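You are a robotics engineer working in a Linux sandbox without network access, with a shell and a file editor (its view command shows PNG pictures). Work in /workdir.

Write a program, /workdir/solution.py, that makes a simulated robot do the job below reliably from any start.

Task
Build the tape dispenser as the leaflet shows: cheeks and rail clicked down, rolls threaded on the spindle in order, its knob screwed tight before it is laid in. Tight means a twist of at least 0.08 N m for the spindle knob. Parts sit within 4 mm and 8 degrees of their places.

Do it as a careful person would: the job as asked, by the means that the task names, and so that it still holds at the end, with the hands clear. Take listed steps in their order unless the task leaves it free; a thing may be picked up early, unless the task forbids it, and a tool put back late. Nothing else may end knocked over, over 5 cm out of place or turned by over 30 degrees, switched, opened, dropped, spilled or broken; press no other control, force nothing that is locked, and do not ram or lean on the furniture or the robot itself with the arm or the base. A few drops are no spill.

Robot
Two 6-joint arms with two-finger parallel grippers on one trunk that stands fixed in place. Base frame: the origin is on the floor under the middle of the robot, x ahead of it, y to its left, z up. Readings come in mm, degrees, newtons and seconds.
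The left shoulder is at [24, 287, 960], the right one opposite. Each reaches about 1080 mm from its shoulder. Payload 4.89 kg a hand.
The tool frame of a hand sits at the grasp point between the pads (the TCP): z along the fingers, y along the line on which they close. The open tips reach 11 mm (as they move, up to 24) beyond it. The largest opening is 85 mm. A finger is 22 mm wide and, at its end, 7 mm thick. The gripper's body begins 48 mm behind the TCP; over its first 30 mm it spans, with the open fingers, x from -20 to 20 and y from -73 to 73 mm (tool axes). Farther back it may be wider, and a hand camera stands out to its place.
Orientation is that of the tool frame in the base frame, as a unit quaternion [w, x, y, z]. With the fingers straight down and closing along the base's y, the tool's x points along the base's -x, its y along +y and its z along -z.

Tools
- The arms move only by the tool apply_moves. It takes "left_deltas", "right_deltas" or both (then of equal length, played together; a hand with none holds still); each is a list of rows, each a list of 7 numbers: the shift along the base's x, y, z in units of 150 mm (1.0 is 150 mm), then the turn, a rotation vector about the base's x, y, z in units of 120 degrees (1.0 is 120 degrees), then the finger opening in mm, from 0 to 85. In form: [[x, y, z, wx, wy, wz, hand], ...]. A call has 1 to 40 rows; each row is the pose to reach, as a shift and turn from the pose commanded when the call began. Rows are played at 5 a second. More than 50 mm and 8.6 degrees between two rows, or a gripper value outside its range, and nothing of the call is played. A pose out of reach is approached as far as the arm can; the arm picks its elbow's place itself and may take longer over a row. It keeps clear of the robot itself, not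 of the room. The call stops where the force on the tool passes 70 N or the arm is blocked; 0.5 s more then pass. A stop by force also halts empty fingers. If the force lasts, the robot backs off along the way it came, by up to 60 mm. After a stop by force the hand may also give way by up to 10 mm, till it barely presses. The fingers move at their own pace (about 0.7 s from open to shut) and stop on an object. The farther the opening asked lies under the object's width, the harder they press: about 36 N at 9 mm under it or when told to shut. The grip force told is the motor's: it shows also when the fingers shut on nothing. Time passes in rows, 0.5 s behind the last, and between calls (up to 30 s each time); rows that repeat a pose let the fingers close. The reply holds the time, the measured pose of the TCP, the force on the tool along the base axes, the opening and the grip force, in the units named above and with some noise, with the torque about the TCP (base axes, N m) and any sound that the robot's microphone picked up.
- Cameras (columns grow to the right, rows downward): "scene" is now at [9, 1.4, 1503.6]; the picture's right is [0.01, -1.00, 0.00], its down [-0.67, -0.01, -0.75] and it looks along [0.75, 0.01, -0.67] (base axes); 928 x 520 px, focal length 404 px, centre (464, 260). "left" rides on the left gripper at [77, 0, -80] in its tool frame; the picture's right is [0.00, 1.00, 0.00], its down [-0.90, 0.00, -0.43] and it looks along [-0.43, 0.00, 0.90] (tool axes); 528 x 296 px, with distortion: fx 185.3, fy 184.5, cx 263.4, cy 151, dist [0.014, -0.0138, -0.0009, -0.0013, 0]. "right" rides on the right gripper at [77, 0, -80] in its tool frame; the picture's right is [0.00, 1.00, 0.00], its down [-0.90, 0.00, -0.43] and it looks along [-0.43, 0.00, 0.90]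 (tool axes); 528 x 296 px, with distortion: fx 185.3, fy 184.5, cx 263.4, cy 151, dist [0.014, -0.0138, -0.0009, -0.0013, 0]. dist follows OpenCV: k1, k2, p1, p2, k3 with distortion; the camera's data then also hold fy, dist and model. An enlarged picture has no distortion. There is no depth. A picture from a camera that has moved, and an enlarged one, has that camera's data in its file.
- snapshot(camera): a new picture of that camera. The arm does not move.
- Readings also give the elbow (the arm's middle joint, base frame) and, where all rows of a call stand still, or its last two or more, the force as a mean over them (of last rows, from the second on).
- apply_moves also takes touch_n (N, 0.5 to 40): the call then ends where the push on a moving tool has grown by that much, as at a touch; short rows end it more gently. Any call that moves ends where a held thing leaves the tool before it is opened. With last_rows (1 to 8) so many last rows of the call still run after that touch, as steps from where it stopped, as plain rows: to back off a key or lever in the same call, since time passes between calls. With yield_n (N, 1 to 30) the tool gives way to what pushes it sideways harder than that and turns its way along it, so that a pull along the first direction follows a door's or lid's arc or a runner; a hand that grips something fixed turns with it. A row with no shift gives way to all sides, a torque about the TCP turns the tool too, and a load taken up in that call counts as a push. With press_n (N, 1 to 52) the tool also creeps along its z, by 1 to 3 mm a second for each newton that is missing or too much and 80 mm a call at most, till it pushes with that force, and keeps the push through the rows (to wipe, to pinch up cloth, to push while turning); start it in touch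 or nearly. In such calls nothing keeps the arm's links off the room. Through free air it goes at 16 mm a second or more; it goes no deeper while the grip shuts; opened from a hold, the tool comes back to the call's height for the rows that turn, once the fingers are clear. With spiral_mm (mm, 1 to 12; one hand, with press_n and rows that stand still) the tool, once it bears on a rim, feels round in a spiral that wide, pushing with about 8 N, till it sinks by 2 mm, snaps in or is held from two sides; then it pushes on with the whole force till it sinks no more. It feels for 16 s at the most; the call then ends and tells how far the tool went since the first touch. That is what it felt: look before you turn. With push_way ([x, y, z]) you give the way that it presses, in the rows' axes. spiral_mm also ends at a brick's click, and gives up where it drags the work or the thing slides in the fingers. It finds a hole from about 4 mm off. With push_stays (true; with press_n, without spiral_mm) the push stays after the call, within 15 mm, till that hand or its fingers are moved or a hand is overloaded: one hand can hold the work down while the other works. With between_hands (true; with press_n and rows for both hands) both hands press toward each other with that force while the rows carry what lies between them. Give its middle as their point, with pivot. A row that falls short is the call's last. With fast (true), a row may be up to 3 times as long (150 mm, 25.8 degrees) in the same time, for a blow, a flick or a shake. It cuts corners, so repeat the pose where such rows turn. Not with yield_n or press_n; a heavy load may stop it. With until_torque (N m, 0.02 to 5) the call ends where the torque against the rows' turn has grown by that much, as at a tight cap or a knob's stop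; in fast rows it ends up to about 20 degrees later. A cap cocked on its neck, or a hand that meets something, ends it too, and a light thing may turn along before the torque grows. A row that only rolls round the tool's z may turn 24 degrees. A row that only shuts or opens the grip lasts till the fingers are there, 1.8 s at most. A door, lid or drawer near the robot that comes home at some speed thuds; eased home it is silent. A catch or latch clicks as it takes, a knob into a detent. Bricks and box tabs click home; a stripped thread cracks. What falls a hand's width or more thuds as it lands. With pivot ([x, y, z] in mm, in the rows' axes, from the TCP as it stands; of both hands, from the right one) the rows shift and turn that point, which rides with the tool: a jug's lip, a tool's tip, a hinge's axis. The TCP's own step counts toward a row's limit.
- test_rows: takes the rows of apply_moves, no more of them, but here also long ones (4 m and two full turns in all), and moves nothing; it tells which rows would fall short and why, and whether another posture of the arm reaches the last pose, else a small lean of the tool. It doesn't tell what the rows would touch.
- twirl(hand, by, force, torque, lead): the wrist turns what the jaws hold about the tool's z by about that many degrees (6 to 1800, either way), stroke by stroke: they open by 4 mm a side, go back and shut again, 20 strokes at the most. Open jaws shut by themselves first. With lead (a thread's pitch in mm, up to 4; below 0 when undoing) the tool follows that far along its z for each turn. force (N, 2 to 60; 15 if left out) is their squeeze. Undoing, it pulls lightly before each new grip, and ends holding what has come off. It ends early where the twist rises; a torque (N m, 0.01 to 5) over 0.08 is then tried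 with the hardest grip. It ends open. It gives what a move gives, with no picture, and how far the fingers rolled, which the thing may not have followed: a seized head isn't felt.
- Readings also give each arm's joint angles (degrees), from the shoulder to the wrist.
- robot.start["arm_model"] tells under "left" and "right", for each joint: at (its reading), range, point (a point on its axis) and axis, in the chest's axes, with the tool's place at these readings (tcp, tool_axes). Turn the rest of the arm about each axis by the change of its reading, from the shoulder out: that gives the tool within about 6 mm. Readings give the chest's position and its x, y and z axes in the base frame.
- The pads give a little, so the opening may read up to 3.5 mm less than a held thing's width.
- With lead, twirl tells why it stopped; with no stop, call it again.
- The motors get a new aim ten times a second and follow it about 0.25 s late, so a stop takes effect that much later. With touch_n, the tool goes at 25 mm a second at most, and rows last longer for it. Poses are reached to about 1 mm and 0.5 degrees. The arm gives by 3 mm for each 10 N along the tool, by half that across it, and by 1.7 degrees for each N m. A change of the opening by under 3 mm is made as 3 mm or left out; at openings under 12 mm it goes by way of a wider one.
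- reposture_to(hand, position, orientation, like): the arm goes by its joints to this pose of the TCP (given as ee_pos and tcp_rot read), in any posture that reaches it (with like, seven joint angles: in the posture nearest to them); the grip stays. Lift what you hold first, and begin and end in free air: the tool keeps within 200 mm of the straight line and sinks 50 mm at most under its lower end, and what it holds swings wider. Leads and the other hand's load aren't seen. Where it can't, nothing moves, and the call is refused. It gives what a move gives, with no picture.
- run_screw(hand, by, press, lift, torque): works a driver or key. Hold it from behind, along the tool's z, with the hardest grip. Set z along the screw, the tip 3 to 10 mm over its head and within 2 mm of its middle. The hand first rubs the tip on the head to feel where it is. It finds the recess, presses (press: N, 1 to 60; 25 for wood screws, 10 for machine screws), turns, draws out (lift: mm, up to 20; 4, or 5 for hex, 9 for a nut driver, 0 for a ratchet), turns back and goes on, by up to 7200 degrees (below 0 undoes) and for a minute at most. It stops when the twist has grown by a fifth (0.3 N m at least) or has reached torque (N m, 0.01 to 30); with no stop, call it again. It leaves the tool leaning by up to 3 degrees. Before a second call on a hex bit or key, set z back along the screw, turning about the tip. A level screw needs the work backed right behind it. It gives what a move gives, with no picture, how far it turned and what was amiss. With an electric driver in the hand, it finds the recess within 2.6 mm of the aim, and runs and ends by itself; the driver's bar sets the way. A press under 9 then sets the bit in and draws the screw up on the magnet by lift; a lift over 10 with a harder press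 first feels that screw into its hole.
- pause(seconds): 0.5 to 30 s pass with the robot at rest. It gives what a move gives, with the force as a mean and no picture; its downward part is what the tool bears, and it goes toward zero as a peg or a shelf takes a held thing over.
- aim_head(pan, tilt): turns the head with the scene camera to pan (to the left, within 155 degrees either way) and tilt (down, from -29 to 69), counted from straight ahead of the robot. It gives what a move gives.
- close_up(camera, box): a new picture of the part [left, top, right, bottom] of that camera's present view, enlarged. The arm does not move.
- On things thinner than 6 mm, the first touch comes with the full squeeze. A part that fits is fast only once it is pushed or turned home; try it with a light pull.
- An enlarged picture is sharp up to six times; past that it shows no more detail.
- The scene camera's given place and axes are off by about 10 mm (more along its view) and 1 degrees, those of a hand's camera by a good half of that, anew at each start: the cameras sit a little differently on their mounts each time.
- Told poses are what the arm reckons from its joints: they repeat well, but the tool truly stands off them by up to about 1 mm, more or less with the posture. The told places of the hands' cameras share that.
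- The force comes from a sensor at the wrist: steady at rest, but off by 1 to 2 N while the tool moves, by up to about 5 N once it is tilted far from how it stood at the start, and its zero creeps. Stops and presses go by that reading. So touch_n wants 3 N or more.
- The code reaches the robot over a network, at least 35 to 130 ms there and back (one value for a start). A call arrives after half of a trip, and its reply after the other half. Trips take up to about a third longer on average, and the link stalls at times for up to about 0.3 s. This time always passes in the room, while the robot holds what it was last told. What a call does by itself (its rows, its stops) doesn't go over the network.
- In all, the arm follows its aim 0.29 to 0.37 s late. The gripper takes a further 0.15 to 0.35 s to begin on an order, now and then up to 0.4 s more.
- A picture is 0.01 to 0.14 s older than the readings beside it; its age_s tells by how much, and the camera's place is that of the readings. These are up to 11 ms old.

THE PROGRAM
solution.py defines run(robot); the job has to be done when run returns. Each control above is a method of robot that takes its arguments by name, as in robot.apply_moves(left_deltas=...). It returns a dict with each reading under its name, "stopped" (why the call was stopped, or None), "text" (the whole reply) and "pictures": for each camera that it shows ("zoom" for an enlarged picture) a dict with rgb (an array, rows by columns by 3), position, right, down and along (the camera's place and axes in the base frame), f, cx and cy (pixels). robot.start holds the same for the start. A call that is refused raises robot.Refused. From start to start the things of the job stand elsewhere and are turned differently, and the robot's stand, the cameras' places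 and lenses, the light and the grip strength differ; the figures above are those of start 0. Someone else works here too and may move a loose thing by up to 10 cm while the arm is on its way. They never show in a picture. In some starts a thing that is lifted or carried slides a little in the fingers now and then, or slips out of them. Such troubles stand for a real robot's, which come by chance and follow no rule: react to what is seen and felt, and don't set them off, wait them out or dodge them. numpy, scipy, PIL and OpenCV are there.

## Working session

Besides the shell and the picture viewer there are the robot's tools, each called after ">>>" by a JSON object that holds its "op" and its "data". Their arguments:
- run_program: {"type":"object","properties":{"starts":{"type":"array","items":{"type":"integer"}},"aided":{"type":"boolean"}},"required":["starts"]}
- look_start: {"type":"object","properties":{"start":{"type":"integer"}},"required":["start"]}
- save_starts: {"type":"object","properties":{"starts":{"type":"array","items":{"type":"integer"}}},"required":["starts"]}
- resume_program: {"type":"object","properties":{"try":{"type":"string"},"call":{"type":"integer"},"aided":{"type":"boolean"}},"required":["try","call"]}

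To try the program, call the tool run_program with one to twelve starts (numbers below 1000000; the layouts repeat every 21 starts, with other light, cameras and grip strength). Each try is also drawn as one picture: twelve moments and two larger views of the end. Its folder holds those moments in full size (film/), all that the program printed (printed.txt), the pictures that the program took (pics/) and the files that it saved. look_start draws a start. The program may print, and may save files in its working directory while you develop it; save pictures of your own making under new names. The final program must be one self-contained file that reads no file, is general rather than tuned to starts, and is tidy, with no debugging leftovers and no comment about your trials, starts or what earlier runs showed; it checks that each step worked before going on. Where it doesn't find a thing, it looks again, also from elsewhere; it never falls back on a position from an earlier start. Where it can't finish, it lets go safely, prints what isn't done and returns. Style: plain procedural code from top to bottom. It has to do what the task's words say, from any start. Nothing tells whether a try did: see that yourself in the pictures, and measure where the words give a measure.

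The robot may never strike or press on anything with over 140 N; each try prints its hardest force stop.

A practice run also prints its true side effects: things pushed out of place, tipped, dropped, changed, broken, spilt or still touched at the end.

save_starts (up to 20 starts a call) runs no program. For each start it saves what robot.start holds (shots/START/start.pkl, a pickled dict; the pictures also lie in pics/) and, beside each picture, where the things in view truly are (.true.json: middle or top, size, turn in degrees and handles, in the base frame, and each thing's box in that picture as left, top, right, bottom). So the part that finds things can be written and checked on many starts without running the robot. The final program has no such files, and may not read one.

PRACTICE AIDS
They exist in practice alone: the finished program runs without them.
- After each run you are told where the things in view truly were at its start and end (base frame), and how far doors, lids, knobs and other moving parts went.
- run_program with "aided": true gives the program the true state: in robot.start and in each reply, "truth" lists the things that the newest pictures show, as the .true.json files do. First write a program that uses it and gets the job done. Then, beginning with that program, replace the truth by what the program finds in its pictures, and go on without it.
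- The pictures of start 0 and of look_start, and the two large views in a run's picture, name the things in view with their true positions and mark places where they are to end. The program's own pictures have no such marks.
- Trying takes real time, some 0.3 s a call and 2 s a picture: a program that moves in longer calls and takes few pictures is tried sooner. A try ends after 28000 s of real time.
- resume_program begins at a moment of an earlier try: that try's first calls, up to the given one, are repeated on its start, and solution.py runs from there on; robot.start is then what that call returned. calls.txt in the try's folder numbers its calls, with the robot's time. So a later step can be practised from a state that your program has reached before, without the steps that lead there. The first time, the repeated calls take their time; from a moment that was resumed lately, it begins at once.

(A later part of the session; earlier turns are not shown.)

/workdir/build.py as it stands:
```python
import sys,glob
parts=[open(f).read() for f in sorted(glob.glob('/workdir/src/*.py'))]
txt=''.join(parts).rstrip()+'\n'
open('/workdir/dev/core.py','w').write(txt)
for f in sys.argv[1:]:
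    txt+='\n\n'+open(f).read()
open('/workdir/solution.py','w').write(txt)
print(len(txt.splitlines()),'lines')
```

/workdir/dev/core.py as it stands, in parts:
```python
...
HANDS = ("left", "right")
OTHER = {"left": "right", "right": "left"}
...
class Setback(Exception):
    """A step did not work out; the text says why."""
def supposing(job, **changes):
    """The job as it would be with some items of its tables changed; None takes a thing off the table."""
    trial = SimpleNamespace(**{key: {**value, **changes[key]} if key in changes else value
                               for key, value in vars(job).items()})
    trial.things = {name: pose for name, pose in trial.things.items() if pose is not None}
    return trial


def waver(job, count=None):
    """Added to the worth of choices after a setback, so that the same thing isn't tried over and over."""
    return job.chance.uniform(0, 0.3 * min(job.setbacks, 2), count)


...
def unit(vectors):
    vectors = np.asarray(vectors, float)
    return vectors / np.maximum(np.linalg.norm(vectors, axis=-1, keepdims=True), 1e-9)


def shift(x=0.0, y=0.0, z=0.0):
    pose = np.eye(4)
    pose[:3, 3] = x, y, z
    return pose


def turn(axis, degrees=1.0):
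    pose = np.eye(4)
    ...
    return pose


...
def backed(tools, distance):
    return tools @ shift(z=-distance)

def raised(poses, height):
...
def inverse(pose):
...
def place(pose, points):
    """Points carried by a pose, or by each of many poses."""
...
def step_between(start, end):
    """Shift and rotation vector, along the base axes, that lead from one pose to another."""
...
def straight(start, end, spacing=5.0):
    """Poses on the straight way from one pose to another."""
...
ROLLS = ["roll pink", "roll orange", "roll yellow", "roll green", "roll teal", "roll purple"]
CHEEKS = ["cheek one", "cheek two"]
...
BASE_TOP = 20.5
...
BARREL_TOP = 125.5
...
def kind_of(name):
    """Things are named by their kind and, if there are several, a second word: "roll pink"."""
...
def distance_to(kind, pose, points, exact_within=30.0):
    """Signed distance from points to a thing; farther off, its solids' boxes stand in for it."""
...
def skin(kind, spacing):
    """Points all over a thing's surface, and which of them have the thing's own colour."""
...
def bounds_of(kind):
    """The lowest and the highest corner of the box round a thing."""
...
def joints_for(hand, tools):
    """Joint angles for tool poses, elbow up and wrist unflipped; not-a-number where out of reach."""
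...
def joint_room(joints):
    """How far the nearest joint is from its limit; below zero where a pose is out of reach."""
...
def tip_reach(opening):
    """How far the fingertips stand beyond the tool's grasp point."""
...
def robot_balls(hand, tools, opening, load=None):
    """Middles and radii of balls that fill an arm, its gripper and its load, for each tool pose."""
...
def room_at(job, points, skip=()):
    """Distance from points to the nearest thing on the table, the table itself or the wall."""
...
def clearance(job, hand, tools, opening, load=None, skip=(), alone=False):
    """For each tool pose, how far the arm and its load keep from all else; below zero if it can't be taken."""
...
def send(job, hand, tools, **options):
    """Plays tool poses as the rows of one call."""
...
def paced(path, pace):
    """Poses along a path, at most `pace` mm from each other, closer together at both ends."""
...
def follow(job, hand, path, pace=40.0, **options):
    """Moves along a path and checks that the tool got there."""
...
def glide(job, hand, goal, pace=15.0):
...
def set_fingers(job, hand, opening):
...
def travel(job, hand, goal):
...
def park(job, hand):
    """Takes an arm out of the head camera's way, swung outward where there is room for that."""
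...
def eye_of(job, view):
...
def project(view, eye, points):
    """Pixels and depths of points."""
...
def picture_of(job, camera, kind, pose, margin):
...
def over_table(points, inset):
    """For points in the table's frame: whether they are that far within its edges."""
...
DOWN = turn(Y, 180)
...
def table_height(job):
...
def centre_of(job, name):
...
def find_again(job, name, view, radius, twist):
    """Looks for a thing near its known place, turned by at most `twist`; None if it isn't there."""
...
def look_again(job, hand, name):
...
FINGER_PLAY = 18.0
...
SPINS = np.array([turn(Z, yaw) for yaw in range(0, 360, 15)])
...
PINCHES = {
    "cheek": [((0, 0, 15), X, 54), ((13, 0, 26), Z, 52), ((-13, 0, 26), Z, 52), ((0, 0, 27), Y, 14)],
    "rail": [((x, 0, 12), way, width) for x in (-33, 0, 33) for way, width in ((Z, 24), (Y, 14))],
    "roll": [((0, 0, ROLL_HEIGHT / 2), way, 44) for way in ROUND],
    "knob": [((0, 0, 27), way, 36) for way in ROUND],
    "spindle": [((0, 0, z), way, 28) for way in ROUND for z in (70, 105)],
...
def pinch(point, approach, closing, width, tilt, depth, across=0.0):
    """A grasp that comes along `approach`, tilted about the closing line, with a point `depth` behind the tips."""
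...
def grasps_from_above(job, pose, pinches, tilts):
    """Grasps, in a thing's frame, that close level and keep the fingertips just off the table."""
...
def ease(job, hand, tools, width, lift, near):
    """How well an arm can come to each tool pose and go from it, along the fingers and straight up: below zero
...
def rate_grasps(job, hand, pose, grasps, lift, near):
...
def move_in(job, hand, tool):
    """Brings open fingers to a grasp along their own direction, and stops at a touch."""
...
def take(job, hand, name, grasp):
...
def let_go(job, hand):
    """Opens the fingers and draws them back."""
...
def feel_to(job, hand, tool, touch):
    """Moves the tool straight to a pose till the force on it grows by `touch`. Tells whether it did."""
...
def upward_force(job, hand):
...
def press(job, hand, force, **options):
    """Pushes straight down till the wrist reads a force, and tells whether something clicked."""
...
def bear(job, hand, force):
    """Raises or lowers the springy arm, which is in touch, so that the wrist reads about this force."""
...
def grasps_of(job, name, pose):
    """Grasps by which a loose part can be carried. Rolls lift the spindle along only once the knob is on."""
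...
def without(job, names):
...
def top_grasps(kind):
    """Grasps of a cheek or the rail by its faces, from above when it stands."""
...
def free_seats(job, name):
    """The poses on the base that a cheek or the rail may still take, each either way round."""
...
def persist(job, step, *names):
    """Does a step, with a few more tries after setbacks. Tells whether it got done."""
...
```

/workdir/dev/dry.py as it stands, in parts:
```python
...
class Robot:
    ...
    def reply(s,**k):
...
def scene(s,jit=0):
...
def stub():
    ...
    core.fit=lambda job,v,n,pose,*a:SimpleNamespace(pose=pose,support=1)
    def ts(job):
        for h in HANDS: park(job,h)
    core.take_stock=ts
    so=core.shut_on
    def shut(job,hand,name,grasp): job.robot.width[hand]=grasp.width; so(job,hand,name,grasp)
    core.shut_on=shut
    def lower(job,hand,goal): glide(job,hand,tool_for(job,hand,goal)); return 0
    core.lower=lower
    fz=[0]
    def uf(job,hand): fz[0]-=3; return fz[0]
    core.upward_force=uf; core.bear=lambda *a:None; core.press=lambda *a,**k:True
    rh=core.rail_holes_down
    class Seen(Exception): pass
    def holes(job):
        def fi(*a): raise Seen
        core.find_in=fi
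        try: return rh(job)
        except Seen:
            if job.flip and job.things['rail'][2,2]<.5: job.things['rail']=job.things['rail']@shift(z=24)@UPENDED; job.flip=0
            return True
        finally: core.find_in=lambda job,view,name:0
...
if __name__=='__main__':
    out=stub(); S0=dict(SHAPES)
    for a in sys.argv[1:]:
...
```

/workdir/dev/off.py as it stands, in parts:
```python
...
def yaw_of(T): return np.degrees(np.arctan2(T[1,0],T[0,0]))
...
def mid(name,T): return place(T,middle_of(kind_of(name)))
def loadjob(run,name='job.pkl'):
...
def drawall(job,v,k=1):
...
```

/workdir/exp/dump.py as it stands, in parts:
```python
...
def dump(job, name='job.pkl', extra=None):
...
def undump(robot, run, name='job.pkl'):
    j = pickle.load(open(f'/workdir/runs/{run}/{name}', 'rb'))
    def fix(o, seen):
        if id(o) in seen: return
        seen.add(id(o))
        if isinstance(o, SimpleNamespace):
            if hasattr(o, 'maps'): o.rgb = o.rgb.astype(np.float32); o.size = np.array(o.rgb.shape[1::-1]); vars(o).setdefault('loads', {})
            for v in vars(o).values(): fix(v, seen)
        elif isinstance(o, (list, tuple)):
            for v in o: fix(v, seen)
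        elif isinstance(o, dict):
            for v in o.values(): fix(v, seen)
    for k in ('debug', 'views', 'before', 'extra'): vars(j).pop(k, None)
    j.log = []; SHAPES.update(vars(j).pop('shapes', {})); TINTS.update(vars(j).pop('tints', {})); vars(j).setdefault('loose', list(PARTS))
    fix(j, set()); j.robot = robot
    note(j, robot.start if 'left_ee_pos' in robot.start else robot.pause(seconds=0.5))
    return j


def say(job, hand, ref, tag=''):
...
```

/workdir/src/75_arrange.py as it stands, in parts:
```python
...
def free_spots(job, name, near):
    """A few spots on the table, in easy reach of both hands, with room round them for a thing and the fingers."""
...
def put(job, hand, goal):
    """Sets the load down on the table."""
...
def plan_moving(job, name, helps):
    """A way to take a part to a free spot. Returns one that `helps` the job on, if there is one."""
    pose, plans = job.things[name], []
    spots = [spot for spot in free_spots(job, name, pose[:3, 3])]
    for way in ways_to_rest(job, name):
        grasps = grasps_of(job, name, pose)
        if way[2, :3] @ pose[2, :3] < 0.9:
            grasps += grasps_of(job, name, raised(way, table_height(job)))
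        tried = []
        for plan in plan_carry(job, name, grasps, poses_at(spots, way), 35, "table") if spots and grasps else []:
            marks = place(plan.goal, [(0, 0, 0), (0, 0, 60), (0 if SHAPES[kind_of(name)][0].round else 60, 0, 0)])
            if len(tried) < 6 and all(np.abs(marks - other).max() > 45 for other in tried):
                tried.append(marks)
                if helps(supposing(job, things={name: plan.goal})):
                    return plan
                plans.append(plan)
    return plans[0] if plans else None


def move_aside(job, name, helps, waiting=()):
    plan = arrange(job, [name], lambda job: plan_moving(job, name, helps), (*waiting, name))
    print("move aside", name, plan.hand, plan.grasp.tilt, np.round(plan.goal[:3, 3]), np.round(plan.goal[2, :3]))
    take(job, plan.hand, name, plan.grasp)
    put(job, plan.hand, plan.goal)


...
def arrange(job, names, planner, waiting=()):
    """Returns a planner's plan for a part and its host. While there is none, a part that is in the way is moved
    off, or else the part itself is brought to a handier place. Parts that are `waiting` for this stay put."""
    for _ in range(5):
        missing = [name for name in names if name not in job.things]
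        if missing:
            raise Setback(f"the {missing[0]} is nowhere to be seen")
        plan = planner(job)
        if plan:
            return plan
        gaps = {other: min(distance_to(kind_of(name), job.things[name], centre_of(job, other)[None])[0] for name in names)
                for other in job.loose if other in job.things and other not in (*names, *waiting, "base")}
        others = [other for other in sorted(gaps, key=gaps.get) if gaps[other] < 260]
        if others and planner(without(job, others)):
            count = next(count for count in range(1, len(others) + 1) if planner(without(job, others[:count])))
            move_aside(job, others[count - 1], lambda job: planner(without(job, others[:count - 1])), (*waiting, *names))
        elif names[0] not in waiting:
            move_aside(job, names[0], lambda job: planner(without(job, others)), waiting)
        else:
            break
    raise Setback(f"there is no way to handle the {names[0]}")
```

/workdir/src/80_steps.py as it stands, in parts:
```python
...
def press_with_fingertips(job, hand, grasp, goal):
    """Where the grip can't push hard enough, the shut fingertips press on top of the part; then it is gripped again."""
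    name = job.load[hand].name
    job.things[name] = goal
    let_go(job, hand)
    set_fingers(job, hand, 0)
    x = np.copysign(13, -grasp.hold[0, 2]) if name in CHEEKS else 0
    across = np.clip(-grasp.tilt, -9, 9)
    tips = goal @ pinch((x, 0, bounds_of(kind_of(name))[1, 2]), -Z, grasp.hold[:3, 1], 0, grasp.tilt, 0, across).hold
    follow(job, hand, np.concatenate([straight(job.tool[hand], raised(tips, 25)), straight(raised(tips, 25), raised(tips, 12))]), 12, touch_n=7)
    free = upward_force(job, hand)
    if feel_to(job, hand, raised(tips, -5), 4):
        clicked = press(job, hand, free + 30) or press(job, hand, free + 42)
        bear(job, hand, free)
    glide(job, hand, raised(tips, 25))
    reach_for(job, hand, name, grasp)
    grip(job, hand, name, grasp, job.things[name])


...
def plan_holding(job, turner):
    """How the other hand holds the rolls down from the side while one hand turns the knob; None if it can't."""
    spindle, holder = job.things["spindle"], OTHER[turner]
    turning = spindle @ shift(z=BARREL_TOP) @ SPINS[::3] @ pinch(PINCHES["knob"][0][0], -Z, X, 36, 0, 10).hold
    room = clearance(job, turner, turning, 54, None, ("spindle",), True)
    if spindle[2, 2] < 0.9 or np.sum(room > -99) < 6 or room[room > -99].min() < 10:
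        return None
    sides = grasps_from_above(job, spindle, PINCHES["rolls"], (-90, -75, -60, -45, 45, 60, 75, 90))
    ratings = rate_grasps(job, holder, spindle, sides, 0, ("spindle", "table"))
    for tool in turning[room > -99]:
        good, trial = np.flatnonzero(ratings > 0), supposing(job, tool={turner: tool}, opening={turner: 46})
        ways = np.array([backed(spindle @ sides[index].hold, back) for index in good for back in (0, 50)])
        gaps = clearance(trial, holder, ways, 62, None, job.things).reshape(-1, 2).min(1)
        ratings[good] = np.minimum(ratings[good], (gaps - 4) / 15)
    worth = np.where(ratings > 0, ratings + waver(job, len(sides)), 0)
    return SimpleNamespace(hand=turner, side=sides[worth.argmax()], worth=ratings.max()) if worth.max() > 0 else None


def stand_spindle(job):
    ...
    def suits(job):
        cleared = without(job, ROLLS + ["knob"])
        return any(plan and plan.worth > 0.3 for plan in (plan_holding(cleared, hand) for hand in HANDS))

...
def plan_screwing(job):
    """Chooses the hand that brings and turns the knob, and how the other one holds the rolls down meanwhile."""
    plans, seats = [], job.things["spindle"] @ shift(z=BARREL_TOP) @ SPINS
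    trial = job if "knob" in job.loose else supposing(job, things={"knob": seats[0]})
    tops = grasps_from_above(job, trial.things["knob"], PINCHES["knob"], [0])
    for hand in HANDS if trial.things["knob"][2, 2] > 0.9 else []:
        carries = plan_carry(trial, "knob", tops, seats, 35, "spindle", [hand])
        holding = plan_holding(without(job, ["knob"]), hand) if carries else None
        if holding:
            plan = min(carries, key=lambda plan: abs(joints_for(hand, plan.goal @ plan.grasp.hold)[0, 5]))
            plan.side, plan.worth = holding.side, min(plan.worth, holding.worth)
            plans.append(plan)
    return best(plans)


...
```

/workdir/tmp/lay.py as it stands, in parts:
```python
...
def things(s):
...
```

```bash
cd /workdir && cat > tmp/h1.py <<'E'
import sys; sys.path.insert(0,'/workdir/dev')
from dry import *
job=without(scene(19),ROLLS+['knob','rail']+CHEEKS)
for xy in ((628,-70),(731,173),(550,0),(640,90)):
  job.things['spindle']=shift(*xy,739)
  for turner in HANDS:
    spindle, holder = job.things["spindle"], OTHER[turner]
    turning = spindle @ shift(z=BARREL_TOP) @ SPINS[::3] @ pinch(PINCHES["knob"][0][0], -Z, X, 36, 0, 10).hold
    room = clearance(job, turner, turning, 54, None, ("spindle",), True)
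    sides = grasps_from_above(job, spindle, PINCHES["rolls"], (-90, -75, -60, -45, 45, 60, 75, 90))
    ratings = rate_grasps(job, holder, spindle, sides, 0, ("spindle", "table")); tl=np.array([g.tilt for g in sides])
    G=[]
    for tool in turning[room>-99]:
        trial=supposing(job, tool={turner: tool}, opening={turner: 46})
        ways = np.array([backed(spindle @ g.hold, back) for g in sides for back in (0, 50)])
        G.append(clearance(trial, holder, ways, 62, None, job.things).reshape(-1, 2))
    G=np.min(G,0)
    print(xy,turner,np.round(room).min(),{int(t):(round(ratings[tl==t].max(),2),*np.round(G[(tl==t)&(ratings>0)].max(0,initial=-9)).astype(int).tolist()) for t in np.unique(tl) if ratings[tl==t].max()>0})
E
python tmp/h1.py | sed 's/np.float64//g'
```

```text
(628, -70) left 8.0 {-75: ((0.33), 33, 50), -60: ((1.0), 7, 35), -45: ((1.0), -9, -5), 45: ((1.0), -9, -9), 60: ((0.92), -9, 1), 75: ((0.33), 4, 44)}
(628, -70) right 125.0 {-75: ((0.32), 35, 51), -60: ((1.0), 7, 35), -45: ((1.0), -9, -5), 45: ((1.0), -9, -9), 60: ((0.97), -9, 1), 75: ((0.63), 7, 40)}
(731, 173) left -99.0 {-60: ((1.0), 7, 35), -45: ((1.0), -9, -5), 45: ((1.0), -9, -9), 60: ((1.0), -9, 1)}
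(731, 173) right 4.0 {-75: ((0.96), 35, 51), -60: ((1.0), 7, 35), -45: ((1.0), -9, -5), 45: ((1.0), -9, -9), 60: ((1.0), -9, 1), 75: ((0.42), 7, 40)}
(550, 0) left 14.0 {-75: ((0.79), 35, 51), -60: ((1.0), 7, 35), -45: ((1.0), -9, -5), 45: ((1.0), -9, -9), 60: ((1.0), -9, 1), 75: ((0.33), 4, 44)}
(550, 0) right 14.0 {-75: ((0.79), 35, 51), -60: ((1.0), 7, 35), -45: ((1.0), -9, -5), 45: ((1.0), -9, -9), 60: ((1.0), -9, 1), 75: ((1.0), 7, 44), 90: ((0.1), 37, 15)}
(640, 90) left 125.0 {-60: ((1.0), 7, 35), -45: ((1.0), -9, -5), 45: ((1.0), -9, -9), 60: ((0.91), -9, 1)}
(640, 90) right 5.0 {-75: ((0.75), 35, 51), -60: ((1.0), 7, 35), -45: ((1.0), -9, -5), 45: ((1.0), -9, -9), 60: ((1.0), -9, 1), 75: ((0.23), 7, 44)}
```

```bash
cd /workdir && python - <<'E'
p='src/80_steps.py'; s=open(p).read()
s=s.replace("room[room > -99].min() < 10:","room[room > -99].min() < 4:")
s=s.replace("(-90, -75, -60, -45, 45, 60, 75, 90))","(-80, -73, -66, -60, 80, 88))")
s=s.replace("plan.worth > 0.3 for","plan.worth > 0.3 - 0.15 * job.setbacks for")
open(p,'w').write(s)
p='src/75_arrange.py'; s=open(p).read()
s=s.replace('''                plans.append(plan)
    return plans[0] if plans else None''','''                if np.abs(place(plan.goal, [0, 0, 60]) - place(pose, [0, 0, 60])).max() > 40:
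                    plans.append(plan)
    return plans[0] if plans else None''')
s=s.replace("    spots = [spot for spot in free_spots(job, name, pose[:3, 3])]\n","    spots = free_spots(job, name, pose[:3, 3])\n")
s=s.replace('''    for _ in range(5):
        missing''','''    moves = 0
    for _ in range(6):
        missing''')
s=s.replace('''        elif names[0] not in waiting:
            move_aside(job, names[0], lambda job: planner(without(job, others)), waiting)
''','''        elif names[0] not in waiting and moves < 2:
            move_aside(job, names[0], lambda job: planner(without(job, others)), waiting)
            moves += 1
''')
open(p,'w').write(s)
E
sed -i "s/    out=stub(); S0=dict(SHAPES)/    out=stub(); S0=dict(SHAPES); core.ATTEMPTS=2/" dev/dry.py
python build.py exp/dump.py && export OMP_NUM_THREADS=1 OPENBLAS_NUM_THREADS=1; (timeout 560 python dev/dry.py 19 0 1 2 3 4 5 6 7 8 > tmp/dry_a.txt 2>&1 &) ; timeout 560 python dev/dry.py 9 10 11 12 13 14 15 16 17 18 > tmp/dry_b.txt 2>&1; sleep 5; cut -c1-230 tmp/dry_a.txt tmp/dry_b.txt
```

```text
2030 lines
19
    OK 17 s cpu 408 s | one R 0 0.89 | two R 0 0.86 | rail R 0 0.92 | pink R 30 0.93 | orange R -30 0.92 | yellow R -15 0.95 | green R -15 0.96 | teal L -15 0.94 | purple R 0 0.98 | knob R -73 0.42 | lay in L -45 0.83
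0
    move aside rail left -15 [923. 220. 747.] [0. 1. 0.]
    move aside spindle right 15 [837.  70. 740.] [0. 0. 1.]
    move aside spindle left 30 [797. -30. 740.] [0. 0. 1.]
    move aside spindle left 30 [737. -90. 740.] [0. 0. 1.]
    Setback: there is no way to handle the spindle.
    move aside spindle left 30 [797. -50. 740.] [0. 0. 1.]
    move aside spindle left 45 [737. -90. 740.] [0. 0. 1.]
    Setback: there is no way to handle the spindle.
    FAILED lay the spindle in
    -- 41 s cpu 539 s | one R -30 0.72 | two L 30 -0.14 | rail L -30 -0.35 | pink R 30 0.93 | orange R 30 0.93 | yellow R 15 0.93 | green L 0 0.99 | teal R 15 0.91 | purple L -15 0.95 | knob L -73 0.94
1
    OK 16 s cpu 422 s | one R 0 1.0 | two R 0 0.59 | rail L 0 0.8 | pink R 45 0.87 | orange R -30 0.94 | yellow R 15 0.93 | green R 30 0.92 | teal R 15 0.93 | purple R 30 0.91 | knob L -73 0.95 | lay in R 45 0.85
2
    Setback: there is no way to handle the cheek one.
    Setback: there is no way to handle the cheek one.
    FAILED click cheek one down
    -- 0 s cpu 0 s | 
3
    OK 19 s cpu 408 s | one R 0 0.43 | two R 0 0.53 | rail R 0 0.92 | pink L -30 0.94 | orange R 30 0.89 | yellow R -30 0.89 | green L -30 0.93 | teal L 45 0.9 | purple R 30 0.9 | knob L -66 0.76 | lay in R 45 0.84
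4
    Setback: no free way for the left arm.
    OK 22 s cpu 460 s | one R -15 0.55 | two L 0 0.92 | rail R 30 0.72 | rail R -30 0.98 | pink L -30 0.89 | orange L -30 0.94 | yellow L -30 0.9 | green L 0 0.97 | teal L -15 0.94 | purple L 0 0.98 | knob L -66 0.77 | lay in R -4
5
    OK 15 s cpu 428 s | one L -15 0.86 | two R -15 0.72 | rail L 0 0.76 | pink R 30 0.89 | orange R 30 0.84 | yellow R -30 0.91 | green L 0 0.98 | teal R 30 0.9 | purple R 52 0.89 | knob L -73 0.95 | lay in R -45 0.31
6
    move aside spindle left 0 [507. 172. 740.] [0. 0. 1.]
    OK 20 s cpu 443 s | one R 0 1.0 | two R 0 1.0 | rail L 0 0.92 | pink L -30 0.93 | orange L 45 0.9 | yellow R -45 0.38 | green L -30 0.91 | teal L 0 0.98 | purple R 38 0.28 | knob L -66 0.71 | lay in R 60 0.8
7
    move aside knob left -15 [747. -30. 740.] [0. 0. 1.]
    OK 17 s cpu 436 s | one R -15 0.86 | two R -15 0.86 | rail R 0 0.84 | pink R -30 0.94 | orange R 30 0.93 | yellow R 15 0.95 | green R 0 0.99 | teal R 0 0.98 | purple R 0 0.96 | knob R -66 0.8 | lay in R 60 0.81
8
    move aside rail right 45 [877. 124. 747.] [0. 1. 0.]
    OK 17 s cpu 435 s | one R -15 0.86 | two R -30 0.72 | rail R -15 0.82 | pink R 30 0.93 | orange R 30 0.94 | yellow R -15 0.95 | green R 0 0.98 | teal R 0 0.97 | purple R 0 0.96 | knob R -73 0.54 | lay in R -45 0.71
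9
    move aside spindle right 0 [787.  40. 740.] [0. 0. 1.]
    OK 21 s cpu 447 s | one R 15 0.46 | two L -45 0.26 | rail R 30 0.72 | pink L -30 0.94 | orange R 30 0.93 | yellow R 15 0.96 | green R 0 0.97 | teal L 0 0.97 | purple R 0 0.96 | knob L -73 0.95 | lay in R -45 0.64
10
    OK 30 s cpu 420 s | one L 0 1.0 | two R -30 0.02 | rail L 0 0.9 | pink R -30 0.94 | orange R -30 0.92 | yellow R 15 0.93 | green R 0 0.97 | teal R -15 0.92 | purple R 0 0.98 | knob R -66 0.8 | lay in R 45 0.83
11
    OK 18 s cpu 435 s | one R 15 0.62 | two R -30 0.72 | rail R 15 0.82 | pink R 30 0.94 | orange R 30 0.93 | yellow R -15 0.95 | green R 0 0.99 | teal R 0 0.99 | purple R 0 0.97 | knob R -73 0.93 | lay in R 60 0.82
12
    move aside spindle left 0 [747. -40. 740.] [0. 0. 1.]
    OK 24 s cpu 447 s | one L -15 0.86 | two R 30 -0.22 | rail R 30 0.72 | pink R 30 0.94 | orange L -30 0.94 | yellow R -45 0.87 | green R 0 0.98 | teal R 0 0.99 | purple R 15 0.95 | knob L -73 0.94 | lay in R -45 0.46
13
    move aside knob right 30 [450.  30. 740.] [0. 0. 1.]
    OK 19 s cpu 450 s | one R 0 0.55 | two R -15 0.86 | rail R 0 0.92 | pink L 30 0.91 | orange R -45 0.69 | yellow R 45 0.88 | green L 38 0.91 | teal R 45 0.89 | purple L 0 0.95 | knob L -66 0.09 | lay in L 45 0.83
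14
    OK 16 s cpu 416 s | one L -15 0.86 | two R -15 0.6 | rail R 30 0.72 | pink R 30 0.94 | orange L -30 0.91 | yellow R 15 0.95 | green L 0 0.99 | teal R 15 0.95 | purple L 0 0.99 | knob L -73 0.95 | lay in R -45 0.6
15
    move aside spindle left 0 [847. 240. 740.] [0. 0. 1.]
    OK 73 s cpu 459 s | one R -15 0.7 | two R 45 -0.17 | rail R -30 0.72 | pink L -30 0.87 | orange L -30 0.93 | yellow L -15 0.95 | green L -30 0.91 | teal L 0 0.98 | purple L -30 0.9 | knob L -66 0.8 | lay in R -45 0.49
16
    move aside spindle left 0 [687. 190. 740.] [0. 0. 1.]
    move aside knob right 0 [807. -70. 740.] [0. 0. 1.]
    OK 22 s cpu 473 s | one R -30 0.72 | two L 0 0.33 | rail R -30 0.6 | pink R 30 0.93 | orange L -30 0.93 | yellow R 30 0.92 | green L 0 0.97 | teal L 0 0.98 | purple R -30 0.89 | knob L -73 0.67 | lay in R -45 0.18
17
    OK 16 s cpu 406 s | one R -45 0.55 | two R -30 0.5 | rail R -30 0.62 | pink R 30 0.94 | orange R 30 0.94 | yellow R -15 0.94 | green R 0 0.97 | teal R 0 0.98 | purple R 0 0.97 | knob R -80 0.8 | lay in R -30 0.07
18
    OK 21 s cpu 403 s | one R 0 0.98 | two R 0 0.51 | rail R -30 0.27 | pink L -30 0.93 | orange R -30 0.85 | yellow L 30 0.93 | green L -15 0.96 | teal L 0 0.98 | purple L 0 0.98 | knob L -66 0.7 | lay in L 75 0.78
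```

```bash
cd /workdir && python tmp/lay.py | grep -E "^(0|2|17) "; cat > tmp/h2.py <<'E'
import sys; sys.path.insert(0,'/workdir/dev')
from dry import *
job=scene(2)
for n in CHEEKS+['rail']:
    pose=job.things[n]; print(n,np.round(mid(n,pose)),round(yaw_of(pose)))
    g=grasps_of(job,n,pose)
    for h in HANDS:
        T=pose@np.array([x.hold for x in g]); jr=joint_room(joints_for(h,T)); cl=clearance(job,h,T,72,None,(n,'table'),True)
        print(h,np.round(rate_grasps(job,h,pose,g,30,(n,'table')).max(),2),[(x.tilt,x.width,int(a),int(c)) for x,a,c in zip(g,jr,cl) if a>0][:14])
print([np.round(s) for s in free_spots(job,'cheek one',job.things['cheek one'][:3,3])])
for n in ('cheek one','rail'):
  for h in HANDS:
    print(n,h,[np.round(rate_grasps(job,h,g,top_grasps(kind_of(n)),30,('base',)).max(),2) for g in job.things['base']@free_seats(job,n)])
E
python tmp/h2.py | sed 's/np.float64//g'
```

```text
0 960.1 base(968,4,-85°)[999L] chee(823,139)[813L] chee(770,38)[806L] gree(759,-73)[780R] oran(845,-69)[860R] purp(773,-157)[760R] knob(730,123)[733L] rail(966,326)[911L] spin(859,18)[894L] teal(731,-243)[694R] yell(940,-280)[891R]
2 960.2 base(845,-63,82°)[862R] chee(1044,264)[996L] chee(733,256)[693L] gree(686,137)[687L] oran(735,34)[778L] purp(672,-213)[646R] knob(744,-157)[733R] rail(868,183)[842L] spin(746,-85)[763R] teal(750,-229)[716R] yell(854,-236)[815R]
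17 960.1 base(950,-40,-90°)[968R] chee(904,107)[900L] chee(925,216)[889L] gree(866,-67)[880R] oran(828,-170)[808R] purp(729,-253)[690R] knob(802,18)[844L] rail(763,130)[760L] spin(720,10)[777L] teal(841,-285)[793R] yell(955,-291)[904R]
cheek one [1044.  264.  747.] 72
left -0.37 [(-60, 54, 30, -58), (-45, 54, 35, -48), (-30, 54, 27, -9), (30, 54, 6, -9), (45, 54, 4, -48), (60, 54, 1, -58)]
right -4.95 []
cheek two [733. 256. 747.] -1
left 1.0 [(-60, 54, 12, -55), (-45, 54, 24, -47), (-30, 54, 38, -45), (-15, 54, 53, -25), (0, 54, 63, -28), (15, 54, 53, -6), (30, 54, 38, 22), (45, 54, 24, 31), (60, 54, 12, 12), (-60, 54, 12, -1), (-45, 54, 24, 7), (-30, 54, 38, 34), (-15, 54, 53, 19), (0, 54, 63, -7)]
right 0.25 [(15, 54, 3, -6), (30, 54, 25, 7), (45, 54, 29, -27), (60, 54, 17, -31), (-60, 54, 17, -31), (-45, 54, 29, -27), (-30, 54, 25, 7), (-15, 54, 3, -1), (15, 52, 0, -21), (30, 52, 21, -34), (45, 52, 25, -44), (60, 52, 18, -53), (-60, 52, 25, -53), (-45, 52, 29, -44)]
rail [868. 183. 747.] 109
left 1.0 [(-60, 24, 10, -58), (-45, 24, 25, -12), (-30, 24, 39, 39), (-15, 24, 44, 63), (0, 24, 31, 58), (15, 24, 12, 54), (-15, 24, 12, 54), (0, 24, 31, 58), (15, 24, 44, 63), (30, 24, 39, 39), (45, 24, 25, -12), (60, 24, 10, -58), (-60, 24, 9, -58), (-45, 24, 24, -8)]
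right -4.95 []
[array([787., 130., 740.]), array([687., -30., 740.]), array([687.,  70., 740.]), array([ 687., -110.,  740.]), array([767., -30., 740.]), array([847.,  90., 740.])]
cheek one left [(-0.03), (-0.03), (1.0), (1.0)]
cheek one right [(0.5), (0.5), (1.0), (1.0)]
rail left [(0.96), (0.96)]
rail right [(1.0), (1.0)]
```

```bash
cd /workdir && python - <<'E'
import sys; sys.path.insert(0,'/workdir/dev')
from dry import *
j=loadjob('017_start2'); im=drawall(j,j.overview,3)
c=project(j.overview,eye_of(j,j.overview),np.array([[900,250,740.]]))[0][0]*3
x,y=c.astype(int); cv2.imwrite('tmp/m.png',im[max(y-300,0):y+250,x-500:x+500])
job=scene(2); n='cheek one'; pose=job.things[n]
for t in (-25,-30,-35,-40,-45,-50):
  for g in grasps_from_above(job,pose,PINCHES['cheek'][:1],[t,-t]):
    T=pose@g.hold
    if joint_room(joints_for('left',T))[0]<0: continue
    m,r=robot_balls('left',T,72); m=m[0]; out={}
    for k,at in job.things.items():
        if k!=n: d=distance_to(kind_of(k),at,m)-r; out[k]=(round(d.min()),int(d.argmin()))
    out['clutter']=(round((room_at(job,m,job.things)-r).min()),int((room_at(job,m,job.things)-r).argmin()))
    print(g.tilt,round(joint_room(joints_for('left',T))[0]),{k:v for k,v in out.items() if v[0]<12 and k!='table'},len(r))
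E
```

```text
-25 21 {'leaflet one': (4, 54), 'leaflet two': (-7, 75)} 130
25 7 {'leaflet one': (4, 73), 'leaflet two': (-7, 56)} 130
-30 28 {'leaflet one': (3, 54), 'leaflet two': (-4, 75), 'clutter': (9, 121)} 130
30 7 {'leaflet one': (3, 73), 'leaflet two': (-4, 56), 'clutter': (9, 121)} 130
-35 33 {'leaflet one': (2, 54), 'leaflet two': (-1, 75), 'clutter': (-10, 121)} 130
35 6 {'leaflet one': (2, 73), 'leaflet two': (-1, 56), 'clutter': (-10, 121)} 130
-40 35 {'leaflet one': (1, 54), 'leaflet two': (1, 75), 'clutter': (-31, 121)} 130
40 6 {'leaflet one': (1, 73), 'leaflet two': (1, 56), 'clutter': (-31, 121)} 130
-45 35 {'leaflet one': (0, 54), 'leaflet two': (3, 75), 'clutter': (-49, 120)} 130
45 5 {'leaflet one': (0, 73), 'leaflet two': (3, 56), 'clutter': (-49, 120)} 130
-50 34 {'leaflet one': (0, 54), 'leaflet two': (4, 62), 'clutter': (-58, 120)} 130
50 4 {'leaflet one': (0, 73), 'leaflet two': (4, 34), 'clutter': (-58, 120)} 130
```

View /workdir/tmp/m.png

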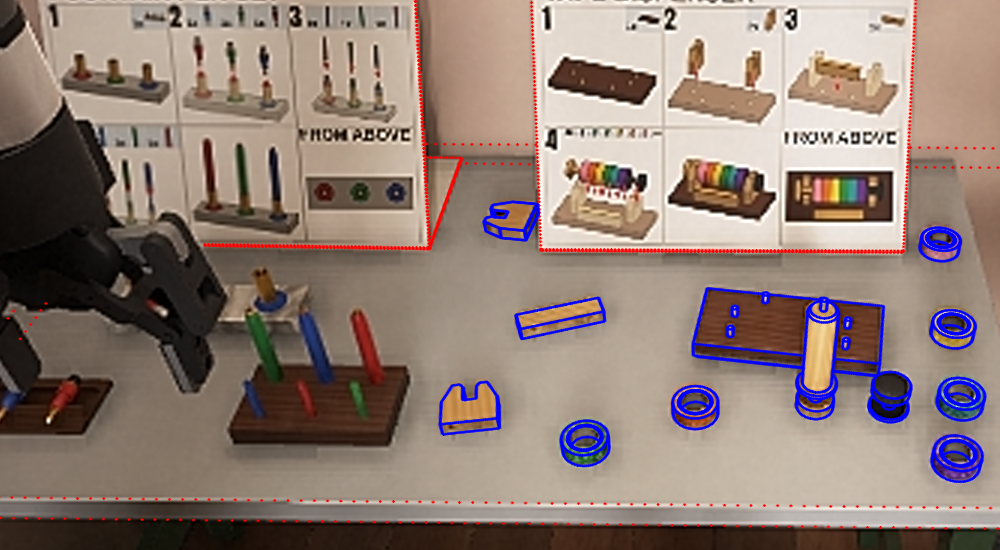

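```bash
cd /workdir && python - <<'E'
p='src/75_arrange.py'; s=open(p).read()
s=s.replace('''def move_aside(job, name, helps, waiting=()):
    plan = arrange(job, [name], lambda job: plan_moving(job, name, helps), (*waiting, name))
    print("move aside", name, plan.hand, plan.grasp.tilt, np.round(plan.goal[:3, 3]), np.round(plan.goal[2, :3]))
    take(job, plan.hand, name, plan.grasp)
    put(job, plan.hand, plan.goal)
''','''def fingertips_on(point, closing, tilt):
    """The tool pose in which shut fingertips bear on a level face at a point, with their lower edge if tilted."""
    return pinch(point, -Z, closing, 0, tilt, 0, -9 * np.sign(tilt)).hold


def plan_sliding(job, name, lengths, helps):
    """A way to draw a flat part across the table with the fingertips on its top, such that it `helps` the job on."""
    pose, kind, others = job.things[name], kind_of(name), without(job, [name])
    points = place(pose, skin(kind, 9.0)[0])
    top = np.append(centre_of(job, name)[:2], pose[2, 3] + BASE_TOP if name == "base" else points[:, 2].max())
    if top[2] > table_height(job) + 28:
        return None
    tilts = np.repeat(range(-45, 46, 9), len(SPINS))
    tools = np.array([fingertips_on(top, spin[:3, 1], tilt) for tilt, spin in zip(tilts, np.tile(SPINS, (11, 1, 1)))])
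    ratings = {hand: ease(others, hand, tools, -FINGER_PLAY, 30, ("table",)) for hand in HANDS}
    towards, room = unit(top * [-1, -1, 0]), min(room_at(others, points, ("table",)).min() - 1, 4)
    for length, yaw in product(lengths, (0, 20, -20, 40, -40, 60, -60)):
        moves = np.array([shift(*share * length * place(turn(Z, yaw), towards)) for share in np.linspace(0, 1, 6)])
        on_top = over_table(place(inverse(job.things["table"]) @ moves[-1], top), 45)
        if not on_top or room_at(others, place(moves, points).reshape(-1, 3), ("table",)).min() < room:
            continue
        for hand in sorted(HANDS, key=lambda hand: -ratings[hand].max()):
            worth = np.where(ratings[hand] > 0, ratings[hand] - np.abs(tilts) / 100 + waver(job, len(tools)), -9)
            for index in [index for index in np.argsort(-worth)[:4] if ratings[hand][index] > 0]:
                if (ease(others, hand, moves @ tools[index], -FINGER_PLAY, 30, ("table",)).min() > 0
                        and clearance(job, hand, raised(tools[index], 3), 0, None, ("table",), True)[0] > 1):
                    if helps(supposing(job, things={name: moves[-1] @ pose})):
                        return SimpleNamespace(hand=hand, tips=inverse(pose) @ tools[index], move=moves[-1])
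                    break
    return None


def slide(job, name, plan):
    hand = plan.hand
    print("drag", name, hand, np.round(plan.move[:2, 3]), round(np.degrees(np.arccos(-(job.things[name] @ plan.tips)[2, 2]))))
    set_fingers(job, hand, 0)
    travel(job, hand, backed(job.things[name] @ plan.tips, 50))
    look_again(job, hand, name)
    tips = job.things[name] @ plan.tips
    move_in(job, hand, raised(tips, 12))
    free = upward_force(job, hand)
    if not feel_to(job, hand, raised(tips, -8), 4):
        raise Setback(f"the fingertips missed the {name}")
    force = float(free + (25 if name == "base" else 8))
    press(job, hand, force)
    send(job, hand, paced(straight(job.tool[hand], plan.move @ job.tool[hand]), 5), press_n=force, push_way=[0, 0, -1])
    say(job, hand, plan.move @ tips, "slid")
    bear(job, hand, free)
    glide(job, hand, backed(raised(job.tool[hand], 10), 40))
    start, job.things[name] = job.things[name], plan.move @ job.things[name]
    found = find_again(job, name, picture_of(job, hand, kind_of(name), job.things[name], 50), 44, 30)
    print("after", found and np.round(step_between(start, found.pose), 1).tolist())
    if found is None:
        job.last_seen[name] = tips[:3, 3]
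        raise Setback(f"the {name} did not slide as it should")
    job.things[name] = found.pose
    park(job, hand)


def move_aside(job, name, helps, waiting=()):
    """Carries a part to a free spot. One that can't be gripped where it lies is drawn out from there first."""
    def grippable(job):
        trial = without(job, [other for other in job.loose if other not in (name, "base", *waiting)])
        grasps = grasps_of(job, name, job.things[name])
        return any(rate_grasps(trial, hand, job.things[name], grasps, 30, (name, "table")).max(initial=0) > 0.3 for hand in HANDS)

    sliding = None if grippable(job) else plan_sliding(job, name, (50, 90, 130), grippable)
    if sliding:
        return slide(job, name, sliding)
    plan = arrange(job, [name], lambda job: plan_moving(job, name, helps), (*waiting, name))
    print("move aside", name, plan.hand, plan.grasp.tilt, np.round(plan.goal[:3, 3]), np.round(plan.goal[2, :3]))
    take(job, plan.hand, name, plan.grasp)
    put(job, plan.hand, plan.goal)
''')
open(p,'w').write(s)
p='src/80_steps.py'; s=open(p).read()
s=s.replace('''    across = np.clip(-grasp.tilt, -9, 9)
    tips = goal @ pinch((x, 0, bounds_of(kind_of(name))[1, 2]), -Z, grasp.hold[:3, 1], 0, grasp.tilt, 0, across).hold
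    follow(job, hand, np.concatenate([straight(job.tool[hand], raised(tips, 25)), straight(raised(tips, 25), raised(tips, 12))]), 12, touch_n=7)
''','''    tips = goal @ fingertips_on((x, 0, bounds_of(kind_of(name))[1, 2]), grasp.hold[:3, 1], grasp.tilt)
    glide(job, hand, raised(tips, 15), 8)
''')
s=s.replace('''    let_go(job, hand)
    set_fingers(job, hand, 0)
''','''    let_go(job, hand)
    glide(job, hand, raised(job.tool[hand], 15))
    set_fingers(job, hand, 0)
''')
open(p,'w').write(s)
p='exp/dump.py'; s=open(p).read()
s=s.replace("    fix(j, set()); j.robot = robot\n","    for k, v in dict(seats={}, last_seen={}, searched=[], setbacks=0, chance=np.random.default_rng(0)).items(): vars(j).setdefault(k, v)\n    fix(j, set()); j.robot = robot\n")
open(p,'w').write(s)
E
cat > exp/e8.py <<'E'
def run(robot):
    job = undump(robot, '017_start2')
    try:
        persist(job, take_stock)
        persist(job, mount, 'cheek one')
        print('== at', job.reply['time_s'])
        persist(job, take_stock)
        for n in ('spindle', 'knob', 'roll orange'):
            move_aside(job, n, lambda job: distance_to('base', shift(-60, 0, 0) @ job.things['base'], centre_of(job, n)[None])[0] > 90)
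        plan = plan_sliding(job, 'base', (80,), lambda job: True)
        slide(job, 'base', plan)
    finally:
        dump(job)
E
cat >> dev/dry.py <<'E'
E
python - <<'E'
p='/workdir/dev/dry.py'; s=open(p).read()
s=s.replace("    core.lower=lower\n","    core.lower=lower\n    ft=core.feel_to\n    def feel(job,hand,tool,touch): ft(job,hand,tool,touch); return touch==4\n    core.feel_to=feel\n    core.find_again=lambda job,name,*a:SimpleNamespace(pose=job.things[name])\n")
open(p,'w').write(s)
E
python build.py exp/dump.py exp/e8.py; python dev/dry.py 2 | cut -c1-250; tail -1 runs/017_start2/calls.txt
```

```text
2114 lines
2
    Setback: there is no way to handle the cheek one.
    Setback: there is no way to handle the cheek one.
    FAILED click cheek one down
    -- 1 s cpu 0 s | 
27 99.9 s apply_moves
```

```bash
cd /workdir && cat > tmp/h3.py <<'E'
import sys; sys.path.insert(0,'/workdir/dev')
from dry import *
job=scene(2); n='cheek one'; pose=job.things[n]; top=np.append(centre_of(job,n)[:2],754)
for t in range(-45,46,9):
  o=[]
  for sp in SPINS:
    T=fingertips_on(top,sp[:3,1],t); e=ease(without(job,[n]),'left',T[None],-18,30,('table',))[0]
    if joint_room(joints_for('left',T))[0]>0: o.append((round(yaw_of(sp)),round(e,1),round(clearance(job,'left',raised(T,3),0,None,('table',),True)[0])))
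  print(t,o)
print(room_at(without(job,[n]),place(pose,skin('cheek',9.)[0]),('table',)).min())
E
python tmp/h3.py | sed 's/np.float64//g'
```

```text
-45 [(0, (-3.0), -30), (15, (-1.2), -7), (30, (-1.6), -15), (45, (-1.7), -14), (-60, (-1.5), -14), (-45, (-1.8), -15), (-30, (-3.0), -29), (-15, (-3.5), -35)]
-36 [(0, (-0.5), -2), (15, (-1.2), -10), (30, (-1.6), -16), (-60, (-1.4), -4), (-45, (-1.0), -7), (-30, (-0.4), 0), (-15, (-0.4), 3)]
-27 [(0, (-0.8), -6), (15, (-1.6), -14), (30, (-1.7), -15), (-45, (-0.8), 2), (-30, (-0.3), 2), (-15, (-0.3), 1)]
-18 []
-9 []
0 []
9 []
18 []
27 [(135, (-0.8), 2), (150, (-0.3), 2), (165, (-0.3), 1), (-165, (-1.6), -14), (-150, (-1.7), -15)]
36 [(120, (-1.4), -4), (135, (-1.0), -7), (150, (-0.4), 0), (165, (-0.4), 3), (-165, (-1.2), -10), (-150, (-1.6), -16)]
45 [(120, (-1.5), -14), (135, (-1.8), -15), (150, (-3.0), -29), (165, (-3.5), -35), (-165, (-1.2), -7), (-150, (-1.6), -15), (-135, (-1.7), -14)]
12.053434431167744
```

```bash
cd /workdir && python - <<'E'
p='src/75_arrange.py'; s=open(p).read()
a=s.index('def fingertips_on'); b=s.index('def slide(')
s=s[:a]+'''def fingertips_on(point, tool):
    """A tool pose, turned as the given one, in which the lowest edge of the shut fingertips bears on a point."""
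    edge = np.clip(-8 * tool[2, :2], -1, 1) * [9, 5]
    return shift(*point) @ shift(*-tool[:3, 3]) @ tool @ shift(*-edge, -tip_reach(0))


def plan_sliding(job, name, lengths, helps):
    """A way to draw a flat part across the table with the fingertips on its top, such that it `helps` the job on."""
    pose, kind, others = job.things[name], kind_of(name), without(job, [name])
    points = place(pose, skin(kind, 9.0)[0])
    top = np.append(centre_of(job, name)[:2], pose[2, 3] + BASE_TOP if name == "base" else points[:, 2].max())
    if top[2] > table_height(job) + 28:
        return None
    towards, room = unit(top * [-1, -1, 0]), min(room_at(others, points, ("table",)).min() - 1, 4)
    touches = [top + reach * towards for reach in (0, 12)
               if not reach or distance_to(kind, pose, top[None] + (reach + 6) * towards)[0] < 0.5]
    tools = np.array([fingertips_on(point, spin @ turn(Y, tilt) @ DOWN @ turn(Z, roll)) for point, spin, tilt, roll
                      in product(touches, SPINS, (0, 12, 24, 32, 40), (0, 90, 180, 270))])
    ratings = {hand: ease(others, hand, tools, -FINGER_PLAY, 30, ("table",)) for hand in HANDS}
    for length, yaw in product(lengths, (0, 20, -20, 40, -40, 60, -60)):
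        moves = np.array([shift(*share * length * place(turn(Z, yaw), towards)) for share in np.linspace(0, 1, 6)])
        on_top = over_table(place(inverse(job.things["table"]) @ moves[-1], top), 45)
        if not on_top or room_at(others, place(moves, points).reshape(-1, 3), ("table",)).min() < room:
            continue
        options = [(ratings[hand][index] - tools[index, 2, 2] * 2 + waver(job), hand, tools[index])
                   for hand in HANDS for index in np.flatnonzero(ratings[hand] > 0)]
        for _, hand, tool in sorted(options, key=lambda option: -option[0])[:25]:
            if (ease(others, hand, moves @ tool, -FINGER_PLAY, 30, ("table",)).min() > 0
                    and clearance(job, hand, raised(tool, 3), 0, None, ("table",), True)[0] > 1):
                if helps(supposing(job, things={name: moves[-1] @ pose})):
                    return SimpleNamespace(hand=hand, tips=inverse(pose) @ tool, move=moves[-1])
                break
    return None


'''+s[b:]
open(p,'w').write(s)
p='src/80_steps.py'; s=open(p).read()
s=s.replace("tips = goal @ fingertips_on((x, 0, bounds_of(kind_of(name))[1, 2]), grasp.hold[:3, 1], grasp.tilt)","tips = fingertips_on(place(goal, (x, 0, bounds_of(kind_of(name))[1, 2])), goal @ grasp.hold)")
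open(p,'w').write(s)
E
python build.py exp/dump.py exp/e8.py; python dev/dry.py 2 | cut -c1-250
```

```text
2117 lines
2
    drag cheek one left [-50.   5.] 24
    move aside cheek two left -15 [747. 256. 747.] [0. 1. 0.]
    OK 27 s cpu 456 s | one R 0 0.59 | two R 0 0.5 | rail R -15 0.82 | pink R -30 0.9 | orange R -30 0.94 | yellow R 15 0.96 | green L 0 0.96 | teal R 0 0.98 | purple R 0 0.97 | knob R -73 0.4 | lay in L -45 0.85
```

```bash
cd /workdir && sed -i "s/^    try:$/    job.things['table'] = job.things['wall'] = job.things['table'] @ shift(0, 132, 0); map_clutter(job, job.overview)\n    try:/" exp/e8.py && python build.py exp/dump.py exp/e8.py
```

```text
2118 lines
```

>>> {"op": "resume_program", "data": {"try": "017_start2", "call": 27}}

```text
start 2: the program crashed; ended at 331 s after 101 calls; force stops 0; side effects: none; picture: runs/026_start2/film.png
truly, at the start (base frame, mm): dispenser base middle [845.0, -63.0, 755.0], turned 82.0 degrees; tape spindle middle [746.0, -85.0, 809.0], turned 82.0 degrees; pink tape roll middle [1002.0, -243.0, 747.0], turned 35.0 degrees; orange tape roll middle [735.0, 34.0, 747.0], turned -97.0 degrees; yellow tape roll middle [854.0, -236.0, 747.0], turned 73.0 degrees; green tape roll middle [686.0, 137.0, 747.0], turned 39.0 degrees; teal tape roll middle [750.0, -229.0, 747.0], turned 14.0 degrees; purple tape roll middle [672.0, -213.0, 747.0], turned -109.0 degrees; dispenser cheek middle [1044.0, 264.0, 747.0], turned 72.0 degrees; dispenser cheek middle [733.0, 256.0, 747.0], turned -1.0 degrees; tape rail middle [868.0, 183.0, 747.0], turned 109.0 degrees; spindle knob middle [744.0, -157.0, 756.0], turned 40.0 degrees; green ink cartridge middle [705.0, 350.0, 775.0], turned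 180.0 degrees; red pen barrel middle [755.0, 350.0, 805.0], turned 180.0 degrees; red ink cartridge middle [705.0, 400.0, 775.0], turned 180.0 degrees; blue pen barrel middle [755.0, 400.0, 805.0], turned 180.0 degrees
truly, at the end (base frame, mm): dispenser base middle [837.0, -62.0, 755.0], turned 83.0 degrees; tape spindle middle [907.0, 290.0, 809.0], turned 111.0 degrees; pink tape roll middle [1002.0, -243.0, 747.0], turned 35.0 degrees; orange tape roll middle [689.0, 231.0, 747.0], turned -157.0 degrees; yellow tape roll middle [854.0, -236.0, 747.0], turned 73.0 degrees; green tape roll middle [686.0, 137.0, 747.0], turned 39.0 degrees; teal tape roll middle [750.0, -229.0, 747.0], turned 14.0 degrees; purple tape roll middle [672.0, -213.0, 747.0], turned -109.0 degrees; dispenser cheek middle [1044.0, 264.0, 747.0], turned 72.0 degrees; dispenser cheek middle [835.0, -2.0, 787.0], turned -97.0 degrees; tape rail middle [868.0, 183.0, 747.0], turned 109.0 degrees; spindle knob middle [789.0, 131.0, 756.0], turned 38.0 degrees; leaflet middle [1084.0, 10.0, 873.0], turned -90.0 degrees; red pen barrel middle [755.0, 350.0, 805.0], turned 180.0 degrees; green ink cartridge middle [705.0, 350.0, 775.0], turned 180.0 degrees
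cheek one right 30 0.4
look cheek one [1.3 2.3] 0.55
look cheek one [0.2 0.8] 0.4
in hand cheek one 0.73 52.0 [-0.7  0.3  1.6  0.3]
in hand cheek one 0.56 13.9 [-1.1 -0.3 -0.4  0.7]
look base [-0.6  0.4] 0.3
touch True 1.5
press 14 [0. 0. 0.] [0. 0. 0.] F [-2.1, 1.3, 14.6] T [-0.2, -0.12, -0.07] gap 13.9 
press 19 [0. 0. 0.] [0. 0. 0.] F [-4.1, -1.3, 19.2] T [-0.29, -0.12, -0.09] gap 13.9 heard: snap
pull 5.0
== at 186.3
move aside spindle left 0 [909. 290. 740.] [0. 0. 1.]
look spindle [ 1.1 -0.3] 0.49
look spindle [0.  0.3] 0.44
in hand spindle 0.56 28.3 [-0.9  0.4  1.9  0.1]
touch True -1.5
move aside knob left -15 [789. 130. 740.] [0. 0. 1.]
look knob [ 1.2 -0.6] 0.37
look knob [0.1 0.7] 0.34
in hand knob 0.51 35.5 [-1.3  0.6  2.6  0.3]
touch True -1.8
move aside roll orange left 0 [689. 230. 740.] [0. 0. 1.]
look roll orange [1.1 0.4] 0.45
look roll orange [0.3 0.2] 0.38
in hand roll orange 0.68 43.6 [-0.8  0.6  2.7 -0.1]
touch True -2.6
drag base right [-80.   6.] 0
look base [1.4 0.5] 0.41
press 26 [0. 0. 0.] [0. 0. 0.] F [-8.1, -2.0, 24.7] T [-0.18, 0.06, -0.02] gap 0.0 
slid [  3.5   0.3 -21.2] [ 0.3 -0.3  0.3] F [1.6, -1.6, 22.8] T [-0.14, 0.06, 0.01] gap 0.0 
after None
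Traceback (most recent call last):
  File "solution.py", line 2116, in run
    slide(job, 'base', plan)
    ~~~~~^^^^^^^^^^^^^^^^^^^
  File "solution.py", line 1662, in slide
    raise Setback(f"the {name} did not slide as it should")
<run_path>.Setback: the base did not slide as it should
```

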